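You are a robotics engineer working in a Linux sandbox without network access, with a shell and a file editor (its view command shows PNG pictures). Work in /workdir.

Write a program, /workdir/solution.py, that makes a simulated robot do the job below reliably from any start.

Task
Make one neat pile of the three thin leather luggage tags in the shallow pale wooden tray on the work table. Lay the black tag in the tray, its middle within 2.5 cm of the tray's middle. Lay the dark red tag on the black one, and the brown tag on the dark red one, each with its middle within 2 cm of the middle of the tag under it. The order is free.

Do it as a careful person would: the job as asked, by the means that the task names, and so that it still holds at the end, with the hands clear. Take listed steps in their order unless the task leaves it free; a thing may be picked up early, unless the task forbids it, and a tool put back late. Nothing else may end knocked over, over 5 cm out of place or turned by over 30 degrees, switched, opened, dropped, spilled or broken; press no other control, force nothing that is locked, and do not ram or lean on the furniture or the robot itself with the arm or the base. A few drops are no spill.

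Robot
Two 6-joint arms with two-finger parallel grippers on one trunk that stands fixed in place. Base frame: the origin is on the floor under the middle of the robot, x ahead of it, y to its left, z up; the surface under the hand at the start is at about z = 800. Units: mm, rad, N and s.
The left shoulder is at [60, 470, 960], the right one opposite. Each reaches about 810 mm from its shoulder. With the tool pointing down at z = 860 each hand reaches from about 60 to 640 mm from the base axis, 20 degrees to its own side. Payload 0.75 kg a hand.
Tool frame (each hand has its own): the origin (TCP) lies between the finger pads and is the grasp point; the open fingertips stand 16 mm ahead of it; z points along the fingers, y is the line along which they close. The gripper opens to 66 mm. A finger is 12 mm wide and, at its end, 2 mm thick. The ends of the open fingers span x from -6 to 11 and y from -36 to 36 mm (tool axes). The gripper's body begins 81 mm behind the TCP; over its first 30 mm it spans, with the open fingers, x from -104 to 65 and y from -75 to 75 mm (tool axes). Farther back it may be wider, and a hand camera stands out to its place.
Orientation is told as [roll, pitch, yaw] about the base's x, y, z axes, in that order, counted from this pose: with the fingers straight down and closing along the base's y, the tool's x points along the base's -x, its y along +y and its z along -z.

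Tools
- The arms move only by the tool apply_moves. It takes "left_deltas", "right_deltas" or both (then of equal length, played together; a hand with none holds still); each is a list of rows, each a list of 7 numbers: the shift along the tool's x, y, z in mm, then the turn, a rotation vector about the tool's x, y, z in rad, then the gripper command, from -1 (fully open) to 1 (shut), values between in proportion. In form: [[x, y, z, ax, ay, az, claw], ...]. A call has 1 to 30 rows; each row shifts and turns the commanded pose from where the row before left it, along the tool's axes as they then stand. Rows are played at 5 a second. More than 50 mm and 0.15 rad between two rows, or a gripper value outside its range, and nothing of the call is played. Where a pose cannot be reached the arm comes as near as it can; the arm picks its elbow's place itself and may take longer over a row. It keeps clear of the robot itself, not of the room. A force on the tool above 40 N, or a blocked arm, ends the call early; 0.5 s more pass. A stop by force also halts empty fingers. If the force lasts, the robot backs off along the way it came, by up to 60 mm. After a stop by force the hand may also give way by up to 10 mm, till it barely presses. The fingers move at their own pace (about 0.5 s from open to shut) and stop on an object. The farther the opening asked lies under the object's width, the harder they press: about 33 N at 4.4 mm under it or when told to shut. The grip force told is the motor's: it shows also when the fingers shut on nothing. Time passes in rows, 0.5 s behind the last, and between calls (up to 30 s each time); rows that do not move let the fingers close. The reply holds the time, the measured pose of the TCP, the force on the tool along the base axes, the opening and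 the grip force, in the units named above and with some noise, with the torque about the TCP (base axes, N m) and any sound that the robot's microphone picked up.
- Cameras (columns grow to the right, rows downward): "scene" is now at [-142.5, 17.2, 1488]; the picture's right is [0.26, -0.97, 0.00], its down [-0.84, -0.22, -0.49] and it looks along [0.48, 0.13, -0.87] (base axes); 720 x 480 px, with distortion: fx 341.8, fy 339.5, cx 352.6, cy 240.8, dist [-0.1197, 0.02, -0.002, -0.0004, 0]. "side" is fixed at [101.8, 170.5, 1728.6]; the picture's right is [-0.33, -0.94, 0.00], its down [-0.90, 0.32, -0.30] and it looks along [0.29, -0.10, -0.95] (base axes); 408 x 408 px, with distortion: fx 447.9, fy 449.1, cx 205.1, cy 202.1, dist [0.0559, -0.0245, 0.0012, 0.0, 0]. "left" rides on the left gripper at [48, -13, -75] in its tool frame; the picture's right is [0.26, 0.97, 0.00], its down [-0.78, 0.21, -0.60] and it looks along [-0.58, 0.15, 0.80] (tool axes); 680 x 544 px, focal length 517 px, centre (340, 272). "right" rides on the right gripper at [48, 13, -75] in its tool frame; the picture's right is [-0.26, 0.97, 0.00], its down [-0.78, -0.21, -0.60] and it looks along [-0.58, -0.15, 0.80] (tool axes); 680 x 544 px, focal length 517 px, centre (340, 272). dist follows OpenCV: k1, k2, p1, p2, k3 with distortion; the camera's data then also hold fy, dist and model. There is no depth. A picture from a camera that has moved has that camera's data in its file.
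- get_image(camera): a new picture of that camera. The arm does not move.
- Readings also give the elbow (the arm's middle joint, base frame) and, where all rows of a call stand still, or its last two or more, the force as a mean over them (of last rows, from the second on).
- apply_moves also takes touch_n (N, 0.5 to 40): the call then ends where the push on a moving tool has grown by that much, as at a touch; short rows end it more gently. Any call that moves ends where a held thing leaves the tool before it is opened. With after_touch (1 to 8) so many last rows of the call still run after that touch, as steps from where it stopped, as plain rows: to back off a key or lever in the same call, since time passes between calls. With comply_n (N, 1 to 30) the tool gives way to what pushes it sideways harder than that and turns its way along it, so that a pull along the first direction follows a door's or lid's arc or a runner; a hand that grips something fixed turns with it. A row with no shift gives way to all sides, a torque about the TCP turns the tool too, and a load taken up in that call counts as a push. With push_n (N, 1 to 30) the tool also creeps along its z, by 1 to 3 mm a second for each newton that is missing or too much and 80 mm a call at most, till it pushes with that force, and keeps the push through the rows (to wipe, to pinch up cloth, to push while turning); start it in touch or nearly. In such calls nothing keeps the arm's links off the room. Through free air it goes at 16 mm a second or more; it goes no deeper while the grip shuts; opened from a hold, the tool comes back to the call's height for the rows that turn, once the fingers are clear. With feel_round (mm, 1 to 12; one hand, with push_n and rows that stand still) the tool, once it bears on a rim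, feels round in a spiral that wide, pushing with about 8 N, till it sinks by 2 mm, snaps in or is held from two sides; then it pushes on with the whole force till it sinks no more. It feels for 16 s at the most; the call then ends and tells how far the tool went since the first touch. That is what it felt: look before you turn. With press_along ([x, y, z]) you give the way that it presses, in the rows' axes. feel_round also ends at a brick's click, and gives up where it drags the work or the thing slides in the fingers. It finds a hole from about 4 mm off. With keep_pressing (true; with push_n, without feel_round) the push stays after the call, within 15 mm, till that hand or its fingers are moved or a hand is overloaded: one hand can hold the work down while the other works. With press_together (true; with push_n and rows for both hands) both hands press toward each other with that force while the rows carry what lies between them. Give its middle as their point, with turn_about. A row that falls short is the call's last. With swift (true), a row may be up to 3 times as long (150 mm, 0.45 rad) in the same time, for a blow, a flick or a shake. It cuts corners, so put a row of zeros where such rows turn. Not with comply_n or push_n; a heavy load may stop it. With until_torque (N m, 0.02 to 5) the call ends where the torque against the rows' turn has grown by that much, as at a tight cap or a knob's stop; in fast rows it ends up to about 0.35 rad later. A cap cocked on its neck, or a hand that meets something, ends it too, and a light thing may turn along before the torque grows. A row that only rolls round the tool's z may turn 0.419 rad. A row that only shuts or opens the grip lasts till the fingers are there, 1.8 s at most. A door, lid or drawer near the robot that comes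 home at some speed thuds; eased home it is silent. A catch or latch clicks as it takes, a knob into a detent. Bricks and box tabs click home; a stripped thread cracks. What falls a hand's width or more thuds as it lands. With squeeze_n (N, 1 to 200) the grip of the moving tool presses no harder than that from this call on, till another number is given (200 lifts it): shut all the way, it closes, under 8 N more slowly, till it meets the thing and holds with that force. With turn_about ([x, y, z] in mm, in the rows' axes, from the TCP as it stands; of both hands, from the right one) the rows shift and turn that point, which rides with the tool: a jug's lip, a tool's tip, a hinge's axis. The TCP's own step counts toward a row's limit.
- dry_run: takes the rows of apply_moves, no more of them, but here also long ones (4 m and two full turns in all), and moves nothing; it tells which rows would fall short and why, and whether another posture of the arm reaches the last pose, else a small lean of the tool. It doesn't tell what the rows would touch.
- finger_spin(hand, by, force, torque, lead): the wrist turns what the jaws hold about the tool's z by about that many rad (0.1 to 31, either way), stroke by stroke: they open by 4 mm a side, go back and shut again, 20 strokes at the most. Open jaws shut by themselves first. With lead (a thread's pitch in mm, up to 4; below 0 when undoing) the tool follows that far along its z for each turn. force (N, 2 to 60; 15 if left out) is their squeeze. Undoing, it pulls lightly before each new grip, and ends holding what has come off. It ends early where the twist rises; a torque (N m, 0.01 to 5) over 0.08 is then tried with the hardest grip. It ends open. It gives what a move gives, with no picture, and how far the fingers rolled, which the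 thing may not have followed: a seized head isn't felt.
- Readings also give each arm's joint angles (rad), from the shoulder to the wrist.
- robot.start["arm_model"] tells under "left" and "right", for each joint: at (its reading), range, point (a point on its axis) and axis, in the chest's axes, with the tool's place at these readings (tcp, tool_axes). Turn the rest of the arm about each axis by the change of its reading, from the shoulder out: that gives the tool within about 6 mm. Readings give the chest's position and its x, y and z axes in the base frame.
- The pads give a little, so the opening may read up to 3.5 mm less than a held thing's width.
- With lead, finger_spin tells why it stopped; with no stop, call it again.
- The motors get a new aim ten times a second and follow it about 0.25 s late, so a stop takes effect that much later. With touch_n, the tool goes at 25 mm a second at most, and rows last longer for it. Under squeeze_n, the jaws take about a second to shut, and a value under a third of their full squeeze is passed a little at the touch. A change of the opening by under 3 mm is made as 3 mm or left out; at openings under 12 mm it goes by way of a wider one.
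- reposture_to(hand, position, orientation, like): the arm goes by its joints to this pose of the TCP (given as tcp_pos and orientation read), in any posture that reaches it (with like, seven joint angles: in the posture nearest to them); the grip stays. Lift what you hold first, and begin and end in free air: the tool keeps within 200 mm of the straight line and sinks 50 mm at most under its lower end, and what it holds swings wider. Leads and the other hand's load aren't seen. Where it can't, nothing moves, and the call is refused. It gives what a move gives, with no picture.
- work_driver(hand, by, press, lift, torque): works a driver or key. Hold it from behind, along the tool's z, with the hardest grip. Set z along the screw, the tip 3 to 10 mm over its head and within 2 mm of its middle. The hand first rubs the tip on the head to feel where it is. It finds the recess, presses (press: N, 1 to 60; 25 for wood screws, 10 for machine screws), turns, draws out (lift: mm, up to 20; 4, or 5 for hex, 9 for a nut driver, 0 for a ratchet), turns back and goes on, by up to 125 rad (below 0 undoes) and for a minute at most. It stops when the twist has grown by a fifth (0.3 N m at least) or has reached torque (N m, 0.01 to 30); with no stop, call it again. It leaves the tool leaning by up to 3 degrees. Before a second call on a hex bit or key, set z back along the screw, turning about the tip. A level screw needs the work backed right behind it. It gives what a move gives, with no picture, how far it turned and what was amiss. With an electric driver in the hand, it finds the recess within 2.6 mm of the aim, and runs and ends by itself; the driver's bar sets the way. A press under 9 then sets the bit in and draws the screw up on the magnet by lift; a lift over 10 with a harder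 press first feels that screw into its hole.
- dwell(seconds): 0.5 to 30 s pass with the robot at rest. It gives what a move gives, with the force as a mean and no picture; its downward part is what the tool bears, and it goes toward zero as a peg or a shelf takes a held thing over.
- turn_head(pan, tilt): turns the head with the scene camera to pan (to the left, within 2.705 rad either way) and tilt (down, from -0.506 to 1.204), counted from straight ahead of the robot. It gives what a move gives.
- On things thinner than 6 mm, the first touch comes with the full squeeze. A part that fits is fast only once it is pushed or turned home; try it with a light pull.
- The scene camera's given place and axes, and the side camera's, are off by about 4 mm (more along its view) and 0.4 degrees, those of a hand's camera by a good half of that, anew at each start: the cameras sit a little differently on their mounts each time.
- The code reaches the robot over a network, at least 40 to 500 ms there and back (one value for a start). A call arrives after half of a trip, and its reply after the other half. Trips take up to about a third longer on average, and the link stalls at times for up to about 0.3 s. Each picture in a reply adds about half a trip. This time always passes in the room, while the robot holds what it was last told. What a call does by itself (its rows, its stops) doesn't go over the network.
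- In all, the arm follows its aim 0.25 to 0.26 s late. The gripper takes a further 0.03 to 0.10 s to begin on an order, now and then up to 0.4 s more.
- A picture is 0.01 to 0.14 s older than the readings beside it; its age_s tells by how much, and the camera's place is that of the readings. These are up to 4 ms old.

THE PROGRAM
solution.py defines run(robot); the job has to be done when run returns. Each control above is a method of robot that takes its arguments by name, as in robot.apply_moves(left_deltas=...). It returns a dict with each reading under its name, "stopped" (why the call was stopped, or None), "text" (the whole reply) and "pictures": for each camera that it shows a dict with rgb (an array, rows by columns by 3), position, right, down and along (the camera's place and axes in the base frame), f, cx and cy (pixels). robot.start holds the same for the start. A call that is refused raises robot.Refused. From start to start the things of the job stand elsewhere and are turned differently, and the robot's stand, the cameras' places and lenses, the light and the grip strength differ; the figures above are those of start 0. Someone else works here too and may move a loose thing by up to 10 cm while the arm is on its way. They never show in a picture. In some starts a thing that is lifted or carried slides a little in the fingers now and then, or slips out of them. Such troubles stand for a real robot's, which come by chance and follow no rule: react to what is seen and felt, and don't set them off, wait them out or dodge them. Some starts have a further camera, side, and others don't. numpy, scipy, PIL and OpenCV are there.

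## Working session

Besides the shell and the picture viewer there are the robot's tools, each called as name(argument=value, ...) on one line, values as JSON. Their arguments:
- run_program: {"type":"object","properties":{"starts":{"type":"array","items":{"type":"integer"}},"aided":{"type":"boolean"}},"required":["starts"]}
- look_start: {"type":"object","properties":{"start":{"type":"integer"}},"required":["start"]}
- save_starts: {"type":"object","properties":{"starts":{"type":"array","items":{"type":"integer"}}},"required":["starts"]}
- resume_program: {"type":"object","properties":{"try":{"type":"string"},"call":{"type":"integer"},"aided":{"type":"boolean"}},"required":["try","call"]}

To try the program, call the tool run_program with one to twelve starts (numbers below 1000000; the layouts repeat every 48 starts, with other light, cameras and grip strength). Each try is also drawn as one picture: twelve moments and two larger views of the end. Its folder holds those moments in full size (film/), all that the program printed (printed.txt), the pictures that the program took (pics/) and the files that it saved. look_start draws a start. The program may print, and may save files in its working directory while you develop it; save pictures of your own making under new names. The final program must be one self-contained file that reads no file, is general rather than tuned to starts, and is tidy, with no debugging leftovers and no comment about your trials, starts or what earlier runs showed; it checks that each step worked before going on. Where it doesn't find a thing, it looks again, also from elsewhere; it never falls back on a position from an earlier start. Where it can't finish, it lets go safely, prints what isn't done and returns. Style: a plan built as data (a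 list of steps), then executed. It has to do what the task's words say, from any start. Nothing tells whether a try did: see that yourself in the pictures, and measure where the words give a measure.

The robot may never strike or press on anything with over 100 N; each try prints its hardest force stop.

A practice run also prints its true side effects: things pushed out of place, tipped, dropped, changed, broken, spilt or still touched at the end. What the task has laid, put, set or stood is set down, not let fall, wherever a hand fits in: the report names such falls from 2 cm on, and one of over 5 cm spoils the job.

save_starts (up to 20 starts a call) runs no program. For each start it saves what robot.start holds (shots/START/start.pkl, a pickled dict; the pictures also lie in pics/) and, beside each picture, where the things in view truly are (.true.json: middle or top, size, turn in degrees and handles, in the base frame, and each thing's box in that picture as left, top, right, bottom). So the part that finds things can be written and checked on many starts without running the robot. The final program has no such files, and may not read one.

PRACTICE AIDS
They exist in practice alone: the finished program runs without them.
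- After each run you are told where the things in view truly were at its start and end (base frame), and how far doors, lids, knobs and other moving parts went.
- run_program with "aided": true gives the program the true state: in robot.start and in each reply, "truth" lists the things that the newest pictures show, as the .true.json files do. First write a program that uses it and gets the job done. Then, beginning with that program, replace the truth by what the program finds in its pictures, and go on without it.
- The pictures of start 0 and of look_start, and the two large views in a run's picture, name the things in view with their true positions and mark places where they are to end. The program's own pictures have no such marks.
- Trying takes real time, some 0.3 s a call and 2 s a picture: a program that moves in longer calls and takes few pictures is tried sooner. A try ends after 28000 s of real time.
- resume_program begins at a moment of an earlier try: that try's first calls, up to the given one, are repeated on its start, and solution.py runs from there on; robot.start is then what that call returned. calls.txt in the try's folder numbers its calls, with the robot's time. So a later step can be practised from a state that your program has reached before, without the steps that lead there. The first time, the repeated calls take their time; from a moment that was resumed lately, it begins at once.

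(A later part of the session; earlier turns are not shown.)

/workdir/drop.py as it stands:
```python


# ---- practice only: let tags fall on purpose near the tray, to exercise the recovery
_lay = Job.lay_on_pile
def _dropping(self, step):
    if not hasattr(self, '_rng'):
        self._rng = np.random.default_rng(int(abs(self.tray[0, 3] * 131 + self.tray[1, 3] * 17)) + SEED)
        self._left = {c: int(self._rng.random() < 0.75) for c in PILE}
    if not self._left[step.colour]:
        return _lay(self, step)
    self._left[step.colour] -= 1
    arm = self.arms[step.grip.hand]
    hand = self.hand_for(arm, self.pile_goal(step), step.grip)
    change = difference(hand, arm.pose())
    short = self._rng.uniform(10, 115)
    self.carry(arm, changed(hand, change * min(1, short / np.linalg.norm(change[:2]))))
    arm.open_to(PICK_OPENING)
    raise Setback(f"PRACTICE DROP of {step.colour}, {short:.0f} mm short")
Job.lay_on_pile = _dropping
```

```bash
cd /workdir && wc -l src/*; cat mk.sh; grep -n "^def \|^class \|    def " solution.py
```

```text
  191 src/a_head.py
  212 src/b_see.py
  120 src/c_eye.py
  228 src/d_arm.py
  253 src/e_plan.py
  364 src/f_job.py
   62 src/z_dev.py
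 1430 total
#!/bin/bash
cd /workdir
if [ "$1" = final ]; then cat src/[a-f]_*.py > solution.py; else cat src/[a-z]_*.py > solution.py; fi
if [ "$1" = drop ]; then cat drop.py >> solution.py; echo "SEED = ${2:-0}" >> solution.py; fi
67:class Setback(Exception):
73:def frame(place=(0, 0, 0), turn=(0, 0, 0)):
80:def flat(xy, z, yaw):
84:def yaw_of(pose):
88:def wrap(angle):
92:def transform(pose, points):
96:def at_height(points, z):
101:def difference(a, b):
107:def changed(pose, change):
113:def apart(a, b):
117:def grid(xs, ys):
121:def outside(pose, half, points):
128:def lifted(pose, height):
132:def at_level(pose, z):
136:def backed(hand, distance):
142:def holding(tag, grip):
148:def between(start, goal, stride, turn):
155:def border(tag):
160:def overlap(tag, other, margin=1.0):
164:def in_tray(tag, tray):
168:def on_wood(tag):
173:def ground(tray, tags, points):
183:def resting(tag, tray, tags):
194:class View:
197:    def __init__(self, picture):
205:    def pixels(self, points):
216:    def colours(self, points):
221:def bright_patches(rgb):
232:def wood_colour(rgb):
243:class TableMap:
249:    def __init__(self, view):
254:    def kinds(self, rgb):
258:        def closeness(tint):
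265:    def kinds_at(self, points):
268:    def label_places(self):
282:    def tags(self):
302:    def stands_out(self, tag, leather):
311:    def raised(self, tag, height):
316:    def overhang(self, top, count):
329:    def bare(self, cell):
334:    def tray(self):
336:        def clearness(straight, power, hidden, paling):
340:        def strength(straight, _, hidden, paling):
349:    def wood_marks(self, places, cell):
360:    def rim_likeness(self, other, tray):
372:    def best_rim(self, middle, radius, cell, yaws, rating):
404:def edge_line(grey, start, end, reach=4.0):
420:def crossing(line, other):
425:def quadrangles(rgb):
451:class HandEye:
454:    def __init__(self, link, hand):
458:    def view(self):
467:    def cuts_off(self, tag):
471:    def calibrate(self):
502:def tag_in_view(view, expected, within=40.0, turned=25 * DEG):
504:    def moved(change):
507:    def misfit(change, corners):
526:class Link:
529:    def __init__(self, robot):
532:    def call(self, control, **arguments):
540:    def pose(self, hand):
545:class Arm:
554:    def __init__(self, link, hand):
571:    def pose(self):
574:    def note_offset(self, surveyed, read):
578:    def as_read(self, surveyed):
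585:    def gap(self):
588:    def holds_tag(self):
592:    def lag(self):
596:    def stretch(self, pose):
599:    def joints(self, pose):
611:    def placed(self, joints):
618:    def leading(self, joints):
622:    def overstretched(self, pose, slack):
626:    def strain(self, pose):
630:    def reaches(self, way, slack=0.0):
642:    def in_reach(self, pose):
650:    def hindrance(self, reply):
658:    def play(self, poses, rest=1, **options):
676:    def go(self, *goals, stride=30.0):
695:    def settle(self, goal, within, stride=12.0, tries=3):
702:    def nudge(self, shift):
706:    def open_to(self, opening):
710:    def shut(self):
717:    def touch_down(self, lowest, steps=3):
735:    def rise(self, height):
738:    def parked(self):
741:    def park(self):
754:def viewpoint(hand, grip, height):
759:def beneath(tags, colour):
768:class Planner:
775:    def __init__(self, arms, table, tray, tags, pile, failed_grips):
788:    def steps(self, piling_hand, may_slide):
806:    def on_site(self, tag):
811:    def piling(self, wanted, piling_hand):
821:    def piling_by(self, hand, wanted, goal):
836:    def can_reach(self, tag, grip):
843:    def can_carry(self, tag, grip, goal):
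848:    def posture_cost(self, tag, grip):
857:    def grips(self, colour, tag, tags):
882:    def best_grip(self, colour, tag, hand, goal):
889:    def pile_poses(self, wanted, piling_hand):
910:    def laying_grips(self, hand, goal):
922:    def relay(self, colour, hand=None, goal=None, gone=()):
945:    def serves(self, spot, hand, goal):
952:    def cramp(self, colour, tag, tags):
955:    def cramped(self, colour):
960:    def loosening(self, colour):
975:    def slid(self, colour, shift):
988:    def slide(self, colour, shift):
997:        def cost(grip):
1007:class Job:
1013:    def __init__(self, robot):
1031:    def map_from(self, outlook):
1038:    def survey(self):
1069:    def covered(self, colour, seen):
1072:    def on_pile(self, table, seen, colour):
1076:    def piled(self, count):
1090:    def move_pile(self, before, now):
1096:    def place_tags(self):
1116:    def plan(self):
1131:    def sight_tag(self, arm, expected, within):
1137:    def find_tag(self, arm, colour, expected, within, sidesteps):
1147:    def track_tag(self, arm, colour, tag):
1154:    def calibrate(self, arm):
1162:    def approach(self, colour, grip):
1181:    def close_in(self, colour, grip):
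1206:    def pick(self, step):
1222:    def check_hold(self, arm):
1228:    def slide(self, step):
1253:    def carry(self, arm, goal):
1262:    def hand_for(self, arm, goal, grip):
1275:    def set_down(self, arm, goal, grip):
1296:    def lay_aside(self, step):
1302:    def pile_goal(self, step):
1310:    def lay_on_pile(self, step):
1318:    def check_pile(self, step):
1331:    def let_go(self):
1349:def run(robot):
```

```bash
cd /workdir && python - <<'E'
import cv2,numpy as np
r='runs/030_start961/pics/'
names='159_scene 178_left 192_scene 194_left 196_left 198_left 207_left 211_left 215_left 229_left 231_scene 234_left 245_left 249_left 257_scene 274_left'.split()
T=[]
for n in names:
    im=cv2.imread(r+n+'.png')
    if 'scene' in n: im=im[150:310,230:430]
    im=cv2.resize(im,(400,320),interpolation=cv2.INTER_CUBIC)
    cv2.putText(im,n,(5,20),0,.6,(0,255,0),2);T.append(im)
cv2.imwrite('pics/v961.png',np.vstack([np.hstack(T[i:i+4]) for i in range(0,16,4)]))
E
sed -n 1007,1368p solution.py
```

```text
class Job:
    """What is known of the table, and the steps that change it."""

    OUTLOOKS = [("scene", (0.0, 0.88)), ("scene", (0.35, 0.95)), ("scene", (-0.35, 0.8)),
                ("side", None)]

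    def __init__(self, robot):
        self.link = Link(robot)
        self.arms = {hand: Arm(self.link, hand) for hand in HANDS}
        self.outlooks = [(camera, head) for camera, head in self.OUTLOOKS
                         if camera == "scene" or camera in robot.start["pictures"]]
        self.head = None
        self.table, self.tray = None, None
        self.seen, self.tags = {}, {}
        self.pile, self.piling_hand = [], None
        self.handled = list(PILE)
        self.failed_grips = {colour: [] for colour in PILE}
        self.slides = 0
        self.held = self.taken_from = self.laid_at = None
        self.actions = {"pick": self.pick, "slide": self.slide, "lay aside": self.lay_aside,
                        "lay on pile": self.lay_on_pile, "check pile": self.check_pile}

    # -------------------------------------------------------------- looking at the table

    def map_from(self, outlook):
        camera, head = outlook
        if head and head != self.head:
            self.link.call("turn_head", pan=head[0], tilt=head[1])
            self.head = head
        return TableMap(View(self.link.call("get_image", camera=camera)["pictures"][camera]))

    def survey(self):
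        """Find the tray and the tags with the hands out of the way, from elsewhere if need be."""
        for arm in self.arms.values():
            arm.park()
        loose = set(PILE) - set(self.pile)
        sights = []
        for outlook in self.outlooks:
            table = self.map_from(outlook)
            tray, seen = table.tray(), table.tags()
            if tray is None and self.table and self.table.rim_likeness(table, self.tray) > 0.7:
                tray = self.tray
            top = {colour for colour in self.pile[-1:] if not self.covered(colour, seen)}
            lacking = len((loose | top) - set(seen)) + 3 * (tray is None)
            sights.append((lacking, outlook, table, tray, seen))
            if not lacking:
                break
        _, outlook, table, tray, seen = min(sights, key=itemgetter(0))
        if tray is None:
            raise Setback("the tray is not to be seen")
        if outlook != self.outlooks[0]:
            self.outlooks.sort(key=lambda other: other != outlook)
            for arm in self.arms.values():
                arm.offsets.clear()
        if self.pile:
            self.move_pile(self.tray, tray)
        if self.pile and self.pile[-1] in seen:
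            self.move_pile(self.tags[self.pile[-1]], self.on_pile(table, seen, self.pile[-1]))
        self.table, self.tray, self.seen = table, tray, seen
        self.pile = list(PILE[:next(count for count in (3, 2, 1, 0) if self.piled(count))])
        self.place_tags()

    def covered(self, colour, seen):
        return any(overlap(seen[name], self.tags[colour], 5) for name in seen if name != colour)

    def on_pile(self, table, seen, colour):
        """A tag's pose, given that it lies at its level of the pile."""
        return table.raised(seen[colour], TRAY_FLOOR + TAG_THICK * PILE.index(colour))

    def piled(self, count):
        """Whether the first so many tags lie neatly on each other in the tray."""
        if count == 0:
            return True
        *lower, colour = PILE[:count]
        if any(name in self.seen or name not in self.tags for name in lower):
            return False
        if colour not in self.seen:
            return colour in self.pile and self.covered(colour, self.seen)
        top = self.on_pile(self.table, self.seen, colour)
        base = self.tags[lower[-1]] if lower else self.tray
        return (in_tray(top, self.tray) and (colour in self.pile or apart(top, base) < NEAT)
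                and (not lower or self.table.overhang(top, count) < NEAT))

    def move_pile(self, before, now):
        """Take the whole pile to have moved like an oblong thing that had and has these poses."""
        turn = wrap(2 * (yaw_of(now) - yaw_of(before))) / 2
        motion = flat(now[:2, 3], 0, turn) @ flat(-before[:2, 3], 0, 0)
        self.tags.update({colour: motion @ self.tags[colour] for colour in self.pile})

    def place_tags(self):
        """Work out how high and how tilted the tags lie, and list them from the bottom up."""
        before, tags = self.tags, {}
        loose = [colour for colour in self.handled if colour not in self.pile]
        for colour in self.pile + sorted(loose, key=self.seen.__contains__):
            if colour not in self.seen:
                if colour in before:
                    tags[colour] = before[colour]
            elif colour in self.pile:
                tags[colour] = self.on_pile(self.table, self.seen, colour)
            else:
                heights = np.arange(0, 24, 2.0)
                poses = [self.table.raised(self.seen[colour], height) for height in heights]
                poses = [resting(pose, self.tray, tags.values()) for pose in poses]
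                labels = [transform(pose, LABEL_MIDDLE)[2] - TAG_THICK - TABLE_Z for pose in poses]
                tags[colour] = poses[np.abs(heights - labels).argmin()]
            if colour in before and apart(tags[colour], before[colour]) > 8:
                self.failed_grips[colour].clear()
        self.tags = tags

    def plan(self):
        tags = dict(self.tags)
        loose = [colour for colour in self.seen if colour not in self.pile]
        for colour in set(tags) - set(self.seen) - set(self.pile):
            if not loose:
                del tags[colour]
            elif not self.covered(colour, self.seen):
                # A tag that shows nowhere may have been carried off under another one.
                cover = min(loose, key=lambda name: apart(tags[name], tags[colour]))
                tags[colour], tags[cover] = tags[cover], lifted(tags[cover], TAG_THICK)
        planner = Planner(self.arms, self.table, self.tray, tags, self.pile, self.failed_grips)
        return planner.steps(self.piling_hand, may_slide=self.slides < 2)

    # -------------------------------------------------------------- picking and sliding

    def sight_tag(self, arm, expected, within):
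        """A tag's pose in the arm's readings, from its hand camera; None if it isn't there."""
        view = arm.eye.view()
        tag = tag_in_view(view, np.linalg.inv(arm.pose()) @ expected, within)
        return None if tag is None else arm.pose() @ tag

    def find_tag(self, arm, colour, expected, within, sidesteps):
        """Sight a tag, stepping aside to look again in case a finger hides its label."""
        for sidestep in (0, *sidesteps):
            if sidestep:
                arm.go(arm.pose() @ frame((0, sidestep, 0)))
            tag = self.sight_tag(arm, expected, within)
            if tag is not None:
                return tag
        raise Setback(f"the hand camera does not see the {colour} tag where it was")

    def track_tag(self, arm, colour, tag):
        """Sight a tag again from close by; the last sighting holds if its label is cut off now."""
        seen = self.sight_tag(arm, tag, 15)
        if seen is None and not arm.eye.cuts_off(np.linalg.inv(arm.pose()) @ tag):
            raise Setback(f"the hand camera has lost sight of the {colour} tag")
        return tag if seen is None else seen

    def calibrate(self, arm):
        """Calibrate the hand camera, turning the hand until bare wood lies behind the fingers."""
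        for turn in (0.0, 0.4, -0.4, 0.8):
            if not arm.eye.mount:
                arm.opening = WIDE_OPEN
                arm.go(changed(arm.home, -arm.side * np.r_[0, 100 * abs(turn), 0, 0, 0, turn]))
                arm.eye.calibrate()

    def approach(self, colour, grip):
        """Bring the open hand close over a tag; return the tag's pose in the arm's readings."""
        arm = self.arms[grip.hand]
        self.failed_grips[colour].append(grip)
        self.calibrate(arm)
        arm.opening = PICK_OPENING
        tag = arm.as_read(self.tags[colour])
        hand = holding(tag, grip)
        arm.go(viewpoint(hand, grip, 90), backed(viewpoint(hand, grip, 70), 15))
        tag = self.find_tag(arm, colour, tag, 45, sidesteps=(20, -40))
        hand = holding(tag, grip)
        reachable = arm.reaches([arm.in_reach(arm.pose()), hand, lifted(hand, CARRY_HEIGHT)], SLACK)
        if on_wood(self.tags[colour]) and not (arm.offsets and reachable):
            arm.note_offset(self.tags[colour], tag)
        if not reachable:
            raise Setback(f"the {colour} tag is out of reach for this grip")
        arm.go(viewpoint(hand, grip, 27), stride=20)
        return self.find_tag(arm, colour, tag, 25, sidesteps=(8, -16))

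    def close_in(self, colour, grip):
        """Bring the open fingers down on both sides of the tag, by sight; return its pose.

        They go down to the wood, but stop short of anything else that the tag lies on.
        """
        arm, tag = self.arms[grip.hand], self.approach(colour, grip)
        if on_wood(self.tags[colour]):
            start, lowest, steps, depths = 3.5, -1.0, 3, (-4.0, 2.8)
        else:
            start, lowest, steps, depths = 4.5, 3.0, 7, (0.8, 3.5)
        for _ in range(7):
            arm.go(viewpoint(holding(tag, grip), grip, 12), stride=12)
            arm.settle(viewpoint(holding(tag, grip), grip, 12), 3.5, tries=2)
            tag = self.track_tag(arm, colour, tag)
            hand = holding(tag, grip)
            off = difference(np.eye(4), np.linalg.inv(viewpoint(hand, grip, 12)) @ arm.pose())
            if abs(off[1]) < 2.5 and np.hypot(off[3], off[5]) < 1.6 * DEG:
                arm.go(lifted(hand, start), stride=4)
                arm.touch_down(hand[2, 3] + lowest, steps)
                tag = self.track_tag(arm, colour, tag)
                if depths[0] < (np.linalg.inv(tag) @ arm.pose())[2, 3] < depths[1]:
                    return tag
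                arm.rise(10)
        raise Setback(f"the fingers did not get down beside the {colour} tag")

    def pick(self, step):
        arm, colour = self.arms[step.grip.hand], step.colour
        self.slides = 0
        tag = self.close_in(colour, step.grip)
        self.held, self.taken_from = np.linalg.inv(arm.pose()) @ tag, tag
        self.handled.sort(key=colour.__eq__)
        arm.shut()
        if not arm.holds_tag():
            arm.open_to(PICK_OPENING)
            raise Setback(f"the fingers did not close on the {colour} tag alone")
        if on_wood(self.tags[colour]):
            arm.note_offset(self.tags[colour], tag)
        self.carry(arm, arm.pose())
        self.check_hold(arm)
        self.failed_grips[colour].clear()

    def check_hold(self, arm):
        """See how the tag sits in the fingers now."""
        seen = tag_in_view(arm.eye.view(), self.held, 25)
        if seen is not None:
            self.held = seen

    def slide(self, step):
        """Press lightly on a tag's middle and draw it, with any tags under it, to the goal."""
        arm, colour = self.arms[step.grip.hand], step.colour
        self.slides += 1
        start, shift = self.tags[colour], difference(self.tags[colour], step.goal)[:3]
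        press = holding(self.approach(colour, step.grip) @ frame((0, 0, TAG_THICK)), step.grip)
        arm.opening = SLIDE_OPENING
        arm.go(lifted(press, 14), stride=12)
        arm.go(lifted(press, 4), stride=5)
        if not arm.touch_down(press[2, 3] - 10):
            raise Setback(f"the fingers did not meet the {colour} tag")
        count = int(np.linalg.norm(shift) / 25) + 1
        for _ in range(count):
            arm.nudge(shift / count - (0, 0, 2))
            arm.touch_down(press[2, 3] - 20)
        arm.rise(20)
        for name in beneath(self.tags, colour) + [colour]:
            self.tags[name] = frame(shift) @ self.tags[name]
        self.survey()
        if apart(self.tags[colour], start) < 0.4 * np.linalg.norm(shift):
            raise Setback(f"the {colour} tag did not slide")
        self.failed_grips[colour].clear()

    # -------------------------------------------------------------- laying

    def carry(self, arm, goal):
        """Carry the tag low over the table to above the goal, feeling that it is still held."""
        height = arm.as_read(at_level(goal, TABLE_Z + CARRY_HEIGHT))[2, 3]
        start, goal = at_level(arm.pose(), height), at_level(goal, height)
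        for pose in [start] + between(start, goal, 100, 0.5):
            arm.settle(pose, 7, stride=18)
            if not arm.holds_tag():
                raise Setback("the tag slipped out of the fingers")

    def hand_for(self, arm, goal, grip):
        """The hand's pose that puts the tag on a surveyed goal, however it sits in the grip."""
        goal = arm.as_read(goal)
        planned = holding(goal, grip)
        turn = difference(planned, goal @ np.linalg.inv(self.held))[3:]
        for most in (min(12 * DEG, LEANS[-1] + 3 * DEG - grip.lean), 0):
            turn[:2] *= min(1, most / (np.linalg.norm(turn[:2]) + 1e-9))
            hand = changed(planned, np.r_[0, 0, 0, turn])
            hand = frame(goal[:3, 3] - (hand @ self.held)[:3, 3]) @ hand
            if arm.reaches([hand], SLACK):
                return hand
        raise Setback("the place for the tag is out of reach for this grip")

    def set_down(self, arm, goal, grip):
        """Lay the held tag on a surveyed goal, let go and draw back."""
        self.carry(arm, self.hand_for(arm, goal, grip))
        self.check_hold(arm)
        hand = self.hand_for(arm, goal, grip)
        self.carry(arm, hand)
        for height in np.linspace(arm.pose()[2, 3], hand[2, 3] + 6, 3)[1:]:
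            arm.go(at_level(hand, height), stride=5)
        over = arm.pose() @ self.held
        if not arm.touch_down(hand[2, 3] - 20):
            raise Setback("nothing bore the tag where it was to be laid")
        laid = arm.pose() @ self.held
        arm.open_to(RELEASE_OPENING)
        arm.rise(15)
        arm.opening = PICK_OPENING
        arm.go(viewpoint(hand, grip, 28), stride=12)
        self.laid_at = self.sight_tag(arm, laid, 25)
        if self.laid_at is not None and apart(self.laid_at, over) < 7:
            # The next tag will drift in the same way while it is lowered, so it is aimed alike.
            self.laid_at[:2, 3] = over[:2, 3]

    def lay_aside(self, step):
        self.set_down(self.arms[step.grip.hand], step.goal, step.grip)
        self.survey()
        if step.colour not in self.seen or apart(self.tags[step.colour], step.goal) > 25:
            raise Setback(f"the {step.colour} tag is not where it was laid aside")

    def pile_goal(self, step):
        """Where the step's tag belongs, as the tray and the pile are known to lie now."""
        base, yaw = self.tray, yaw_of(step.goal)
        if self.pile:
            base = self.tags[self.pile[-1]]
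            yaw += wrap(2 * (yaw_of(base) - yaw)) / 2
        return flat(base[:2, 3], TABLE_Z + TRAY_FLOOR + TAG_THICK * len(self.pile), yaw)

    def lay_on_pile(self, step):
        arm, goal = self.arms[step.grip.hand], self.pile_goal(step)
        self.carry(arm, self.hand_for(arm, goal, step.grip))
        if self.table.rim_likeness(self.map_from(self.outlooks[0]), self.tray) < 0.5:
            raise Setback("the tray has been moved")
        self.set_down(arm, goal, step.grip)
        self.piling_hand = step.grip.hand

    def check_pile(self, step):
        before = dict(self.tags)
        self.survey()
        if step.colour in self.seen and self.laid_at is not None:
            arm, top = self.arms[self.piling_hand], self.tags[step.colour]
            if top[2, 2] > 0.999 and apart(arm.as_read(top), self.laid_at) < 25:
                arm.note_offset(top, self.laid_at)
        if self.pile[-1:] != [step.colour]:
            raise Setback(f"the {step.colour} tag does not lie as it should")
        for colour in PILE[len(self.pile):]:
            if colour in before and apart(self.tags[colour], before[colour]) > 15:
                raise Setback(f"the {colour} tag has been moved")

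    def let_go(self):
        """Set down whatever a hand still holds, and lift the open fingers clear of it."""
        for arm in self.arms.values():
            with suppress(Setback):
                if arm.opening == 0:
                    arm.play([])
                if arm.holds_tag():
                    self.carry(arm, self.taken_from @ np.linalg.inv(self.held))
            with suppress(Setback):
                if arm.holds_tag():
                    arm.touch_down(TABLE_Z - 15)
            with suppress(Setback):
                if arm.opening == 0:
                    arm.open_to(PICK_OPENING)
                if arm.pose()[2, 3] < TABLE_Z + 40:
                    arm.rise(30)


def run(robot):
    job = Job(robot)
    trouble = "the pile did not come right"
    for _ in range(MOST_PLANS):
        try:
            job.survey()
            plan = job.plan()
            if not plan:
                print("The three tags are piled in the tray.")
                return
            for step in plan:
                job.actions[step.action](step)
        except Setback as setback:
            trouble = setback
            print(f"Setback: {setback}.")
            job.let_go()
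    for arm in job.arms.values():
        with suppress(Setback):
            arm.park()
    print(f"Not done: {trouble}. On the pile: {', '.join(job.pile) or 'no tag'}.")
```

View /workdir/pics/v961.png

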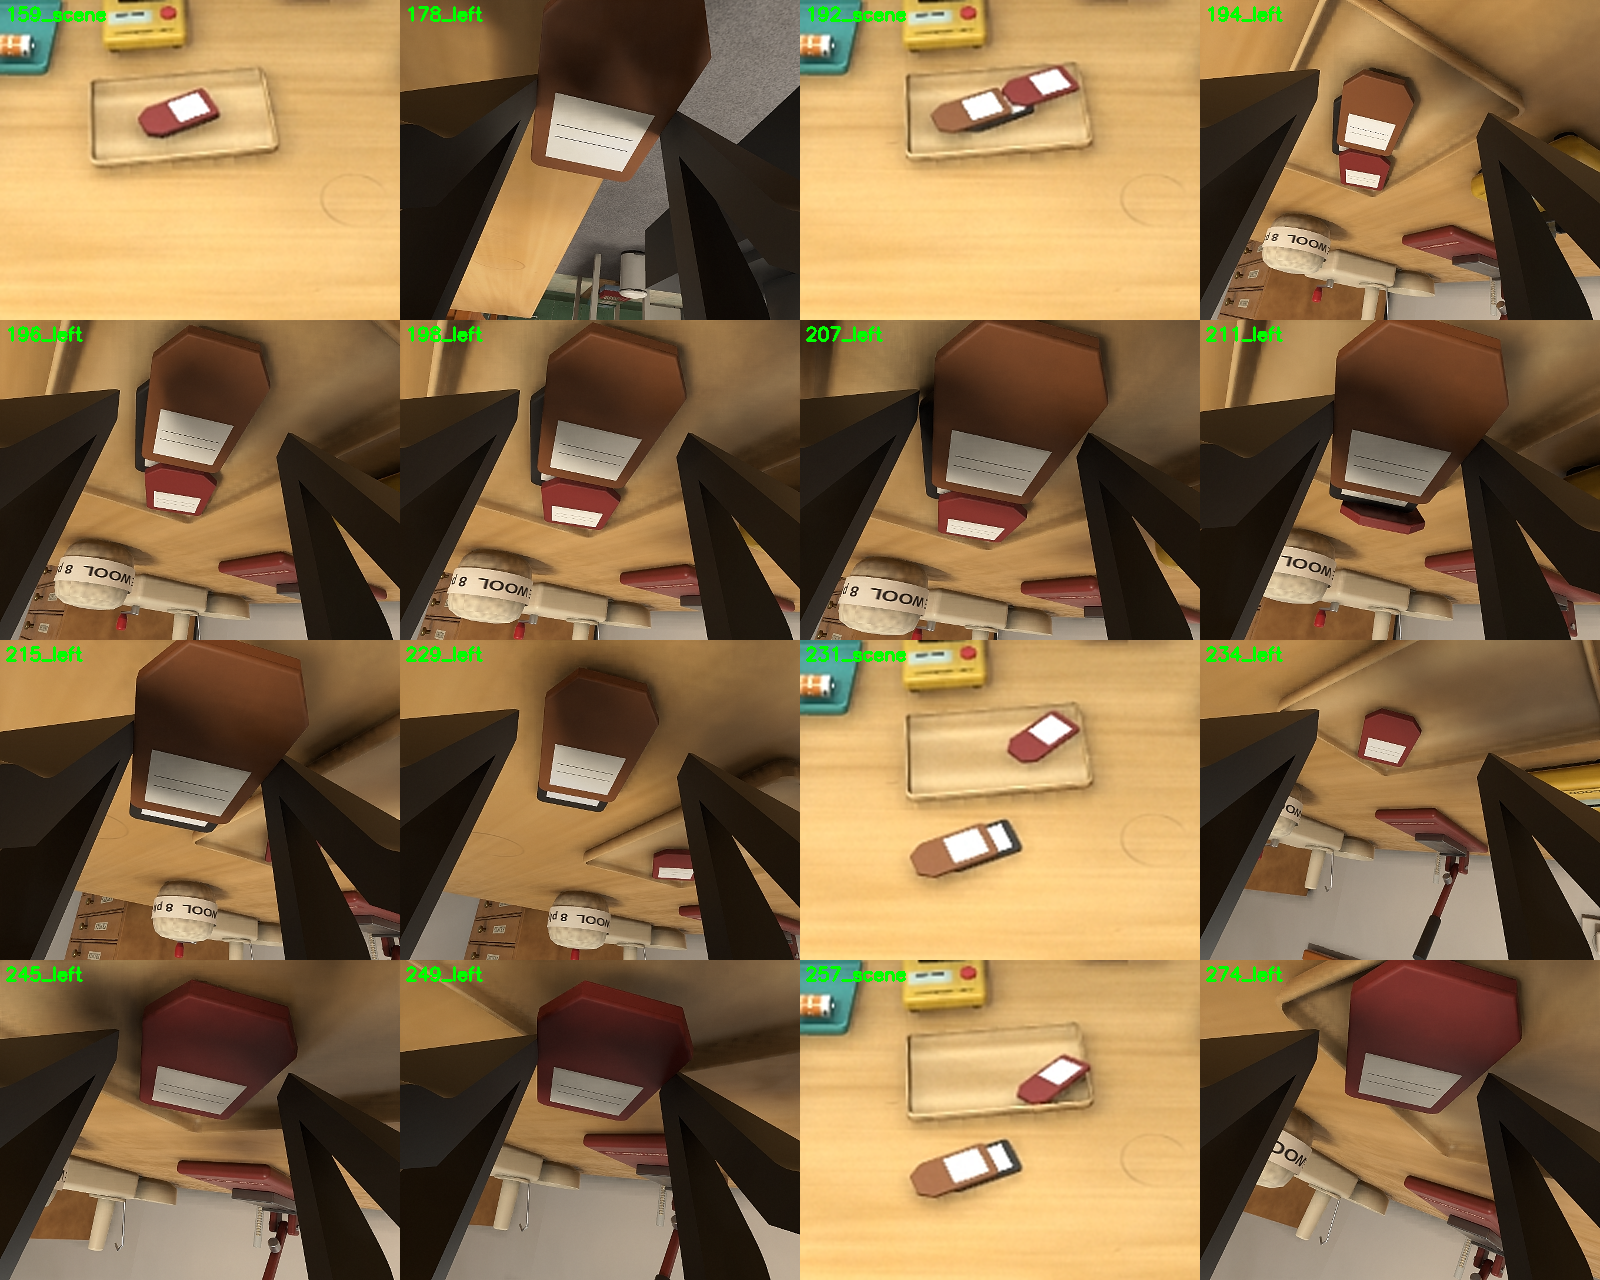

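```bash
cd /workdir && sed -n 1,66p final_v3.py; sed -n 526,760p final_v3.py; cat > solution.py <<'E'
def run(robot):
    print(robot.start["text"])
    for c in ("left","scene","side"):
        r=robot.get_image(camera=c)
        for t in r.get("truth",[]):
            if "tag" in str(t) or "wooden" in str(t) or "valet" in str(t): print(c,t)
E
```

```text
"""Pile the black, the dark red and the brown luggage tag in the wooden tray.

The head camera surveys the table and a plan, a list of steps, is made from what it shows.
Each step checks its own result; when one fails, the table is surveyed and planned anew.
The fine work is guided by the hand cameras, which read a tag's pose from its white label.

Lengths are in mm and poses are 4 x 4 matrices. A tag's frame has its origin in the middle
of its underside, x toward its pointed end and z up.
"""
from collections import namedtuple
from contextlib import suppress
from itertools import islice, product, takewhile
from operator import itemgetter

import cv2
import numpy as np
from scipy.ndimage import map_coordinates
from scipy.optimize import least_squares, linprog
from scipy.spatial.transform import Rotation

DEG = np.pi / 180
HANDS = ("left", "right")
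PILE = ("black", "dark red", "brown")

TABLE_Z = 800.0
TRAY_HALF = np.array([100.0, 65.0])
TRAY_RIM, TRAY_FLOOR, TRAY_WALL = 12.0, 4.0, 4.0
TAG_HALF = np.array([42.0, 22.0])
TAG_THICK = 5.0
TAG_OUTLINE = np.array([[-42, -22], [28, -22], [42, -12], [42, 12], [28, 22], [-42, 22]], float)
LABEL_MIDDLE = np.array([-14.0, 0.0, TAG_THICK])
LABEL_HALF = np.array([18.5, 16.5])
SQUARE = np.array([[-1, -1], [1, -1], [1, 1], [-1, 1]], float)
LABEL = LABEL_MIDDLE + np.c_[SQUARE * LABEL_HALF, np.zeros(4)]

# A hand's frame has the tool's axes; its origin lies between the fingertips' camera-side
# corners, which are the lowest points of a hand that leans.
TCP_TO_HAND = np.array([8.0, 0.0, 16.0])
POINTING_DOWN = np.diag([-1.0, 1.0, -1.0, 1.0])
FINGER_OUTLINE = np.array([[2.8, 37.1, -10], [0, 33.2, 0], [-10, 33.1, 0], [-11.8, 33.2, -10]])
BODY_CORNERS = np.array([[57, -75, -97], [57, 75, -97]], float)
WIDE_OPEN, PICK_OPENING, RELEASE_OPENING, SLIDE_OPENING = 66.0, 56.0, 50.0, 16.0
SQUEEZE = 20.0
LEANS = np.array([20, 26, 32, 37, 42, 46]) * DEG
CARRY_HEIGHT = 32.0
SLACK = 20.0
NEAT, CENTRED = 10.0, 15.0
MOST_PLANS = 25

# Pictures are balanced to give the table this colour. A tint is red minus green, blue minus
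# green and green; those of each kind of surface are listed from strong to weak light.
WOOD_COLOUR = np.array([210, 175, 125], np.float32)
TINTS = {"black": [(1, 3, 84)],
         "dark red": [(72, 1, 87)],
         "brown": [(46, -25, 119), (35, -17, 85)],
         "label": [(-10, 18, 250)],
         "wood": [(0, -36, 200), (35, -50, 180), (27, -42, 120)]}
TINT_SPREAD = np.array([10, 8, 30], np.float32)

# A grip holds a tag by its long edges: the hand faces along the tag (end 0) or against it
# (end pi), leans forward to reach farther, and takes hold that far short of the middle.
# To slide a tag the fingertips press on its top, and the hand may face any way.
Grip = namedtuple("Grip", "hand end lean short")
Step = namedtuple("Step", "action colour grip goal", defaults=(None, None))


class Link:
    """The robot, with its newest readings."""

    def __init__(self, robot):
        self.robot, self.reading = robot, dict(robot.start)

    def call(self, control, **arguments):
        try:
            reply = getattr(self.robot, control)(**arguments)
        except self.robot.Refused as refusal:
            raise Setback(f"{control} was refused: {refusal}") from refusal
        self.reading.update(reply)
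        return reply

    def pose(self, hand):
        turn = Rotation.from_euler("xyz", self.reading[f"{hand}_orientation"]).as_rotvec()
        return frame(self.reading[f"{hand}_tcp_pos"], turn) @ POINTING_DOWN @ frame(TCP_TO_HAND)


class Arm:
    """One arm: what it reaches, and moves that allow for the lag of its soft joints."""

    FRICTION_LAG = np.array([3, 14, 5, 4, 4, 2]) * 1e-3
    FRICTION_TORQUE = 2.4
    SHOULDER_LIMIT = 1.18
    MOST_LAG = 60.0
    WRIST_TO_TOOL = frame(turn=(0, -np.pi / 2, 0)) @ POINTING_DOWN

    def __init__(self, link, hand):
        self.link, self.hand = link, hand
        self.eye = HandEye(link, hand)
        model = link.reading["arm_model"][hand]
        chain = np.array([model["point"][1], model["point"][3], model["point"][5], model["tcp"]])
        self.shoulder = chain[0] + link.reading["chest position"]
        self.upper, self.fore, tool = np.linalg.norm(np.diff(chain, axis=0), axis=1)
        self.wrist_to_hand = TCP_TO_HAND + (0, 0, tool)
        self.side = np.sign(self.shoulder[1])
        self.home = holding(flat((340, 400 * self.side), TABLE_Z + 170, -0.6 * self.side),
                            Grip(hand, 0, 10 * DEG, 0))
        self.command = self.pose()
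        self.directions, self.sag = np.zeros(6), np.zeros(6)
        self.touching = False
        self.opening = WIDE_OPEN
        self.offsets = []

    def pose(self):
        return self.link.pose(self.hand)

    def note_offset(self, surveyed, read):
        """Remember how a pose in this arm's readings differs from the same pose in the survey."""
        self.offsets.insert(0, (surveyed, difference(surveyed, read)))

    def as_read(self, surveyed):
        """A surveyed pose as this arm's readings will have it, by the nearest and newest offset."""
        if not self.offsets:
            return surveyed
        _, offset = min(self.offsets, key=lambda noted: max(apart(noted[0], surveyed), 40))
        return changed(surveyed, offset)

    def gap(self):
        return self.link.reading[f"{self.hand}_finger_gap"]

    def holds_tag(self):
        """Whether the shut fingers stand a tag's width apart, less the give of their pads."""
        return self.opening == 0 and -3.5 < self.gap() - 2 * TAG_HALF[1] < 1.0

    def lag(self):
        """About how far the command has to rise or sink before the hand follows."""
        return np.linalg.norm(self.pose()[:2, 3] - self.shoulder[:2]) / 100

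    def stretch(self, pose):
        return transform(pose, -self.wrist_to_hand) - self.shoulder

    def joints(self, pose):
        """Waist, shoulder, elbow and the three wrist angles for a pose of the hand."""
        wrist = self.stretch(pose)
        span = np.linalg.norm(wrist)
        near, far = (np.arccos(min(1.0, (a * a + span * span - b * b) / (2 * a * span)))
                     for a, b in ((self.upper, self.fore), (self.fore, self.upper)))
        waist, slope = np.arctan2(wrist[1], wrist[0]), np.arccos(wrist[2] / span)
        forearm = frame(turn=(0, 0, waist)) @ frame(turn=(0, slope + far - np.pi / 2, 0))
        w = forearm[:3, :3].T @ pose[:3, :3] @ self.WRIST_TO_TOOL[:3, :3].T
        return np.array([waist, slope - near, near + far, np.arctan2(w[1, 0], -w[2, 0]),
                         np.arccos(np.clip(w[0, 0], -1, 1)), np.arctan2(w[0, 1], w[0, 2])])

    def placed(self, joints):
        waist, shoulder, elbow, twist, bend, roll = joints
        return (frame(self.shoulder, (0, 0, waist)) @ frame(turn=(0, shoulder - np.pi / 2, 0))
                @ frame((self.upper, 0, 0), (0, elbow, 0)) @ frame((self.fore, 0, 0), (twist, 0, 0))
                @ frame(turn=(0, bend, 0)) @ frame(turn=(roll, 0, 0))
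                @ self.WRIST_TO_TOOL @ frame(self.wrist_to_hand))

    def leading(self, joints):
        """The pose that lies ahead of these joint angles by as much as friction holds them back."""
        return self.placed(joints + self.FRICTION_LAG * self.directions)

    def overstretched(self, pose, slack):
        return (np.linalg.norm(self.stretch(pose)) > 0.94 * (self.upper + self.fore) + slack
                or self.joints(pose)[1] > self.SHOULDER_LIMIT + slack / 1000)

    def strain(self, pose):
        """How far a pose takes the shoulder into the last tenth of a radian before its limit."""
        return max(1 + 10 * (self.joints(pose)[1] - self.SHOULDER_LIMIT), 0)

    def reaches(self, way, slack=0.0):
        """Whether a way stays clear of full stretch, joint limits and a straight wrist."""
        if any(np.linalg.norm(self.stretch(pose)) < 130 - slack or self.overstretched(pose, slack)
               for pose in way):
            return False
        poses = way[:1] + [p for a, b in zip(way, way[1:]) for p in between(a, b, 40, 0.25)]
        joints = np.array([self.joints(pose) for pose in poses])
        give = slack / 100
        return bool((np.abs(joints[:, [0, 3, 4, 5]]) < np.array([1.8, 2.2, 1.9, 2.7]) + give).all()
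                    and (joints[:, 4] > 0.3 - give).all()
                    and (np.abs(np.diff(joints, axis=0)) < 1.0).all())

    def in_reach(self, pose):
        """The pose, drawn level toward the shoulder if it would stretch the arm too far."""
        for _ in range(100):
            if not self.overstretched(pose, SLACK):
                break
            pose = frame(-0.003 * self.stretch(pose) * (1, 1, 0)) @ pose
        return pose

    def hindrance(self, reply):
        """What kept the hand from following its command to the end; None if nothing did."""
        troubles = [reply["stopped"]]
        troubles += [f"{name}: {reply[name]}" for name in reply if "out of reach" in name]
        if np.linalg.norm(difference(self.pose(), self.command)[:3]) > self.MOST_LAG:
            troubles.append(f"the {self.hand} hand is not where it was sent")
        return next(filter(None, troubles), None)

    def play(self, poses, rest=1, **options):
        """Command the hand through these poses, and let it rest for some rows."""
        claw = 1 - 2 * self.opening / WIDE_OPEN
        way = [self.command]
        for pose in poses:
            way += between(way[-1], pose, 45, 0.14)
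        way += [way[-1]] * rest
        tcps = [pose @ frame(-TCP_TO_HAND) for pose in way]
        rows = [difference(np.eye(4), np.linalg.inv(a) @ b).tolist() + [claw]
                for a, b in zip(tcps, tcps[1:])]
        for first in range(0, len(rows), 30):
            part = rows[first:first + 30]
            reply = self.link.call("apply_moves", **{f"{self.hand}_deltas": part}, **options)
            self.command = way[first + len(part)]
            if hindrance := self.hindrance(reply):
                self.command, self.directions = self.pose(), np.zeros(6)
                raise Setback(hindrance)

    def go(self, *goals, stride=30.0):
        """Move through the goals, leading each joint by its friction and the hand by its sag."""
        way = [self.pose()]
        for goal in goals:
            way += map(self.in_reach, between(way[-1], goal, stride, stride / 300))
        before = self.joints(way[0])
        if not self.touching:
            sag = difference(self.leading(before), self.command)
            self.sag = np.r_[np.clip(sag[:3], -35, 35), np.clip(sag[3:], -0.08, 0.08)]
        self.touching = False
        commands = []
        for pose in way[1:]:
            joints = self.joints(pose)
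            turning = np.abs(joints - before) > 0.002
            self.directions = np.where(turning, np.sign(joints - before), self.directions)
            before = np.where(turning, joints, before)
            commands.append(changed(self.leading(joints), self.sag))
        self.play(commands)

    def settle(self, goal, within, stride=12.0, tries=3):
        """Move to the goal and correct until the readings agree with it."""
        for _ in range(tries):
            off = difference(self.pose(), goal)
            if np.linalg.norm(off[:3]) > within or np.linalg.norm(off[3:]) > within * 0.4 * DEG:
                self.go(goal, stride=stride)

    def nudge(self, shift):
        """Shift the command slowly and as it is, without any correction."""
        self.play(between(self.command, frame(shift) @ self.command, 6, 1), rest=0)

    def open_to(self, opening):
        self.opening = opening
        self.play([], squeeze_n=SQUEEZE)

    def shut(self):
        """Shut the fingers, and ease the hand up while they stick on what they stand on."""
        self.open_to(0)
        for _ in range(4):
            if self.gap() > 2 * TAG_HALF[1]:
                self.play([lifted(self.command, 0.6 * self.lag())], rest=3)

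    def touch_down(self, lowest, steps=3):
        """Sink in short steps, at most to the given height; tell whether the hand came to bear.

        It bears when it has not followed the last so many steps, which are then taken back.
        """
        lever = np.linalg.norm(self.stretch(self.pose())[:2]) / 1000
        lead, heights = self.lag(), [self.pose()[2, 3]]
        self.touching = True
        while heights[-1] > lowest and len(heights) < 15 * steps:
            self.nudge((0, 0, -lead / steps))
            heights.append(self.pose()[2, 3])
            torque = self.link.reading[f"{self.hand}_wrist_force"][2] * lever
            stands = len(heights) > steps and heights[-1 - steps] - heights[-1] < lead / 4
            if stands and torque > self.FRICTION_TORQUE:
                self.nudge((0, 0, lead))
                return True
        return False

    def rise(self, height):
        self.settle(lifted(self.pose(), height), height / 3, stride=height / 3)

    def parked(self):
        return np.linalg.norm(difference(self.pose(), self.home)[:3]) < 30

    def park(self):
        """Lift the hand clear and take it home, straight there if it is hindered on the way."""
        clear = at_level(backed(self.pose(), 20), max(self.pose()[2, 3], TABLE_Z + 110))
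        for way in ([clear, self.home], [self.home]):
            with suppress(Setback):
                if not self.parked():
                    self.go(*way)
        if not self.parked():
            raise Setback(f"the {self.hand} hand did not get out of the way")


# ------------------------------------------------------------------ planning

def viewpoint(hand, grip, height):
    """A pose above and behind a grip, from which the hand camera sees the whole label."""
    return lifted(backed(hand, height * np.tan(grip.lean + 20 * DEG)), height)


def beneath(tags, colour):
    """The colours of the tags that bear this one; tags are listed from the bottom up."""
```

resume_program(try="030_start961", call=155, aided=true)

```text
start 961: the program ran to its end; ended at 247 s after 3 calls; force stops 0; side effects: leather tag is still touched; picture: runs/031_start961/film.png
truly, at the start (base frame, mm): leather luggage tag middle [411.0, 203.0, 802.0], turned 180.0 degrees; leather tag tray middle [547.0, 67.0, 806.0], turned 97.0 degrees; leather luggage tag middle [461.0, -118.0, 802.0], turned 180.0 degrees; leather luggage tag middle [286.0, 356.0, 802.0], turned 180.0 degrees; work table right drawer middle [472.0, -125.0, 694.0], slid to 0.0 (shut 0.0, open 323.0); wool ball middle [630.0, -239.0, 839.0], turned -150.0 degrees; rechargeable battery middle [650.0, 270.0, 817.0], turned -92.0 degrees; rechargeable battery middle [650.0, 350.0, 817.0], turned -96.0 degrees; work table middle drawer middle [472.0, 450.0, 694.0], slid to 0.0 (shut 0.0, open 323.0); rechargeable battery middle [650.0, 443.0, 817.0], turned -88.0 degrees; battery tray middle [680.0, 310.0, 808.0], turned -90.0 degrees; battery tester test button middle [695.0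, 88.0, 830.0], slid to -0.0 (shut 0.0, open 3.0); spare battery dish middle [680.0, 443.0, 808.0], turned -90.0 degrees; thimble middle [660.0, 515.0, 815.0], turned -90.0 degrees; rechargeable battery middle [710.0, 443.0, 817.0], turned -84.0 degrees; battery tester middle [710.0, 120.0, 822.0], turned -84.0 degrees
truly, at the end (base frame, mm): leather luggage tag middle [545.0, 70.0, 807.0], turned 28.0 degrees; leather tag tray middle [547.0, 67.0, 806.0], turned 97.0 degrees; leather luggage tag middle [559.0, 55.0, 811.0], turned 29.0 degrees; leather luggage tag middle [501.0, 119.0, 824.0], turned 53.0 degrees; battery tester test button middle [695.0, 88.0, 830.0], slid to -0.0 (shut 0.0, open 3.0); battery tester middle [710.0, 120.0, 822.0], turned -84.0 degrees; rechargeable battery middle [650.0, 270.0, 817.0], turned -92.0 degrees; battery tester bay contact spring middle [735.0, 147.0, 838.0], slid to -0.0 (shut 0.0, open 3.0); battery tray middle [680.0, 310.0, 808.0], turned -90.0 degrees; rechargeable battery middle [650.0, 350.0, 817.0], turned -96.0 degrees; work table right drawer middle [472.0, -125.0, 694.0], slid to 0.0 (shut 0.0, open 323.0); work table middle drawer middle [472.0, 450.0, 694.0], slid to 0.0 (shut 0.0, open 323.0); wool ball middle [630.0, -239.0, 839.0], turned -150.0 degrees; spare battery dish middle [680.0, 443.0, 808.0], turned -90.0 degrees; battery charger front bay contact spring middle [910.0, 174.0, 844.0], slid to -0.0 (shut 0.0, open 3.0); camping lantern switch middle [875.0, 303.0, 827.0], slid to 0.0 (shut 0.0, open 24.0)
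truly, parts that move: work table right drawer slides from 0 (shut) to 323 (open) mm: 0 at the start, 0 to 0 on the way, 0 at the end; work table middle drawer slides from 0 (shut) to 323 (open) mm: 0 at the start, 0 to 0 on the way, 0 at the end; battery tester test button slides from 0 (shut) to 3 (open) mm: -0 at the start, -0 to -0 on the way, -0 at the end; battery tester bay contact spring slides from 0 (shut) to 3 (open) mm: -0 at the start, -0 to -0 on the way, -0 at the end; camping lantern switch slides from 0 (shut) to 24 (open) mm: 0 at the start, 0 to 0 on the way, 0 at the end; battery charger front bay contact spring slides from 0 (shut) to 3 (open) mm: -0 at the start, -0 to -0 on the way, -0 at the end
8]
left_ft_torque: [-0.24, -0.33, 0.03]
left_finger_gap: 42.9
left_gripper_force: 18.5
left_joint angles: [0.663, 0.656, 0.0, 1.358, 0.0, 0.826, 0.002]
left_elbow: [240.8, 328.0, 1161.2]
right_tcp_pos: [339.6, -397.1, 998.4]
right_orientation: [0.028, -0.197, 0.586]
right_wrist_force: [0.9, 0.1, -0.3]
right_ft_torque: [-0.02, 0.03, -0.02]
right_finger_gap: 55.8
right_gripper_force: 0.1
right_joint angles: [0.183, -0.318, 0.0, 2.122, 0.112, 1.169, -0.442]
right_elbow: [23.0, -476.9, 1264.1]
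left joints allow a turn about the tool's z of: [2.967, -2.967]
chest position: [-0.1, -0.1, 960.0]
chest axes: [[1.0, 0.0, 0.0], [0.0, 1.0, 0.0], [0.0, 0.0, 1.0]]
head pan, tilt: [0.002, 0.881]
left {'name': 'leather luggage tag', 'centre': [545.0, 70.0, 807.0], 'size': [44.0, 84.0, 5.0], 'yaw': 28.0, 'tilt': 0, 'foot_top_z': [804.0, 809.0]}
left {'name': 'leather tag tray', 'centre': [547.0, 67.0, 806.0], 'size': [200.0, 130.0, 12.0], 'yaw': 97.0, 'tilt': 0, 'foot_top_z': [800.0, 812.0]}
left {'name': 'leather luggage tag', 'centre': [558.0, 56.0, 811.0], 'size': [44.0, 84.0, 5.0], 'yaw': 30.0, 'tilt': 0, 'foot_top_z': [809.0, 814.0]}
left {'name': 'leather luggage tag', 'centre': [501.0, 119.0, 824.0], 'size': [44.0, 84.0, 5.0], 'yaw': 53.0, 'tilt': 14, 'foot_top_z': [811.0, 837.0]}
scene {'name': 'leather luggage tag', 'centre': [545.0, 70.0, 807.0], 'size': [44.0, 84.0, 5.0], 'yaw': 28.0, 'tilt': 0, 'foot_top_z': [804.0, 809.0]}
scene {'name': 'leather tag tray', 'centre': [547.0, 67.0, 806.0], 'size': [200.0, 130.0, 12.0], 'yaw': 97.0, 'tilt': 0, 'foot_top_z': [800.0, 812.0]}
scene {'name': 'leather luggage tag', 'centre': [559.0, 56.0, 811.0], 'size': [44.0, 84.0, 5.0], 'yaw': 29.0, 'tilt': 0, 'foot_top_z': [809.0, 814.0]}
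scene {'name': 'leather luggage tag', 'centre': [501.0, 119.0, 824.0], 'size': [44.0, 84.0, 5.0], 'yaw': 53.0, 'tilt': 14, 'foot_top_z': [811.0, 837.0]}
side {'name': 'leather luggage tag', 'centre': [545.0, 70.0, 807.0], 'size': [44.0, 84.0, 5.0], 'yaw': 28.0, 'tilt': 0, 'foot_top_z': [804.0, 809.0]}
side {'name': 'leather tag tray', 'centre': [547.0, 67.0, 806.0], 'size': [200.0, 130.0, 12.0], 'yaw': 97.0, 'tilt': 0, 'foot_top_z': [800.0, 812.0]}
side {'name': 'leather luggage tag', 'centre': [559.0, 55.0, 811.0], 'size': [44.0, 84.0, 5.0], 'yaw': 29.0, 'tilt': 0, 'foot_top_z': [809.0, 814.0]}
side {'name': 'leather luggage tag', 'centre': [501.0, 119.0, 824.0], 'size': [44.0, 84.0, 5.0], 'yaw': 53.0, 'tilt': 14, 'foot_top_z': [811.0, 837.0]}
```

```bash
cd /workdir && head -8 runs/031_start961/printed.txt; ls runs/031_start961/pics; cat > solution.py <<'E'
def run(robot):
    print({k: robot.start[k] for k in ("t","left_tcp_pos","left_orientation","left_finger_gap","left_wrist_force")})
    r=robot.get_image(camera="left")
    for t in r.get("truth",[]):
        if "tag" in str(t): print(t)
E
```

```text
t: 244.7
left_tcp_pos: [501.9, 124.5, 842.1]
left_orientation: [-0.002, -0.304, -0.66]
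left_wrist_force: [-15.8, 12.3, 0.8]
left_ft_torque: [-0.24, -0.33, 0.03]
left_finger_gap: 42.9
left_gripper_force: 18.5
left_joint angles: [0.663, 0.656, 0.0, 1.358, 0.0, 0.826, 0.002]
188_left.json
188_left.png
189_scene.json
189_scene.png
190_side.json
190_side.png
```

resume_program(try="030_start961", call=150, aided=true)

```text
start 961: the program ran to its end; ended at 232 s after 1 calls; force stops 0; side effects: leather tag is still touched; picture: runs/032_start961/film.png
truly, at the start (base frame, mm): leather luggage tag middle [411.0, 203.0, 802.0], turned 180.0 degrees; leather tag tray middle [547.0, 67.0, 806.0], turned 97.0 degrees; leather luggage tag middle [461.0, -118.0, 802.0], turned 180.0 degrees; leather luggage tag middle [286.0, 356.0, 802.0], turned 180.0 degrees; work table right drawer middle [472.0, -125.0, 694.0], slid to 0.0 (shut 0.0, open 323.0); wool ball middle [630.0, -239.0, 839.0], turned -150.0 degrees; rechargeable battery middle [650.0, 270.0, 817.0], turned -92.0 degrees; rechargeable battery middle [650.0, 350.0, 817.0], turned -96.0 degrees; work table middle drawer middle [472.0, 450.0, 694.0], slid to 0.0 (shut 0.0, open 323.0); rechargeable battery middle [650.0, 443.0, 817.0], turned -88.0 degrees; battery tray middle [680.0, 310.0, 808.0], turned -90.0 degrees; battery tester test button middle [695.0, 88.0, 830.0], slid to -0.0 (shut 0.0, open 3.0); spare battery dish middle [680.0, 443.0, 808.0], turned -90.0 degrees; thimble middle [660.0, 515.0, 815.0], turned -90.0 degrees; rechargeable battery middle [710.0, 443.0, 817.0], turned -84.0 degrees; battery tester middle [710.0, 120.0, 822.0], turned -84.0 degrees
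truly, at the end (base frame, mm): leather luggage tag middle [545.0, 70.0, 807.0], turned 28.0 degrees; leather tag tray middle [547.0, 67.0, 806.0], turned 97.0 degrees; leather luggage tag middle [544.0, 70.0, 812.0], turned 28.0 degrees; leather luggage tag middle [285.0, 357.0, 834.0], turned -180.0 degrees; work table middle drawer middle [472.0, 450.0, 694.0], slid to 0.0 (shut 0.0, open 323.0); rechargeable battery middle [650.0, 350.0, 817.0], turned -96.0 degrees; wool ball middle [630.0, -239.0, 839.0], turned -150.0 degrees; rechargeable battery middle [650.0, 270.0, 817.0], turned -92.0 degrees; rechargeable battery middle [650.0, 443.0, 817.0], turned -88.0 degrees; battery tray middle [680.0, 310.0, 808.0], turned -90.0 degrees; spare battery dish middle [680.0, 443.0, 808.0], turned -90.0 degrees; thimble middle [660.0, 515.0, 815.0], turned -90.0 degrees; work table right drawer middle [472.0, -125.0, 694.0], slid to 0.0 (shut 0.0, open 323.0); rechargeable battery middle [710.0, 443.0, 817.0], turned -84.0 degrees; flower brooch middle [660.0, 575.0, 809.0], turned -90.0 degrees; jewellery tray middle [660.0, 580.0, 806.0], turned -90.0 degrees
truly, parts that move: work table right drawer slides from 0 (shut) to 323 (open) mm: 0 at the start, 0 to 0 on the way, 0 at the end; work table middle drawer slides from 0 (shut) to 323 (open) mm: 0 at the start, 0 to 0 on the way, 0 at the end; battery tester test button slides from 0 (shut) to 3 (open) mm: -0 at the start, -0 to -0 on the way, -0 at the end; battery tester bay contact spring slides from 0 (shut) to 3 (open) mm: -0 at the start, -0 to -0 on the way, -0 at the end
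{'t': 230.8, 'left_tcp_pos': [287.4, 361.3, 851.3], 'left_orientation': [0.042, -0.375, 1.553], 'left_finger_gap': 43.2, 'left_wrist_force': [-1.5, -1.0, -10.9]}
{'name': 'leather luggage tag', 'centre': [545.0, 70.0, 807.0], 'size': [44.0, 84.0, 5.0], 'yaw': 28.0, 'tilt': 0, 'foot_top_z': [804.0, 809.0]}
{'name': 'leather tag tray', 'centre': [547.0, 67.0, 806.0], 'size': [200.0, 130.0, 12.0], 'yaw': 97.0, 'tilt': 0, 'foot_top_z': [800.0, 812.0]}
{'name': 'leather luggage tag', 'centre': [544.0, 70.0, 812.0], 'size': [44.0, 84.0, 5.0], 'yaw': 28.0, 'tilt': 0, 'foot_top_z': [809.0, 814.0]}
{'name': 'leather luggage tag', 'centre': [285.0, 357.0, 834.0], 'size': [44.0, 84.0, 5.0], 'yaw': -180.0, 'tilt': 0, 'foot_top_z': [831.0, 836.0]}
```

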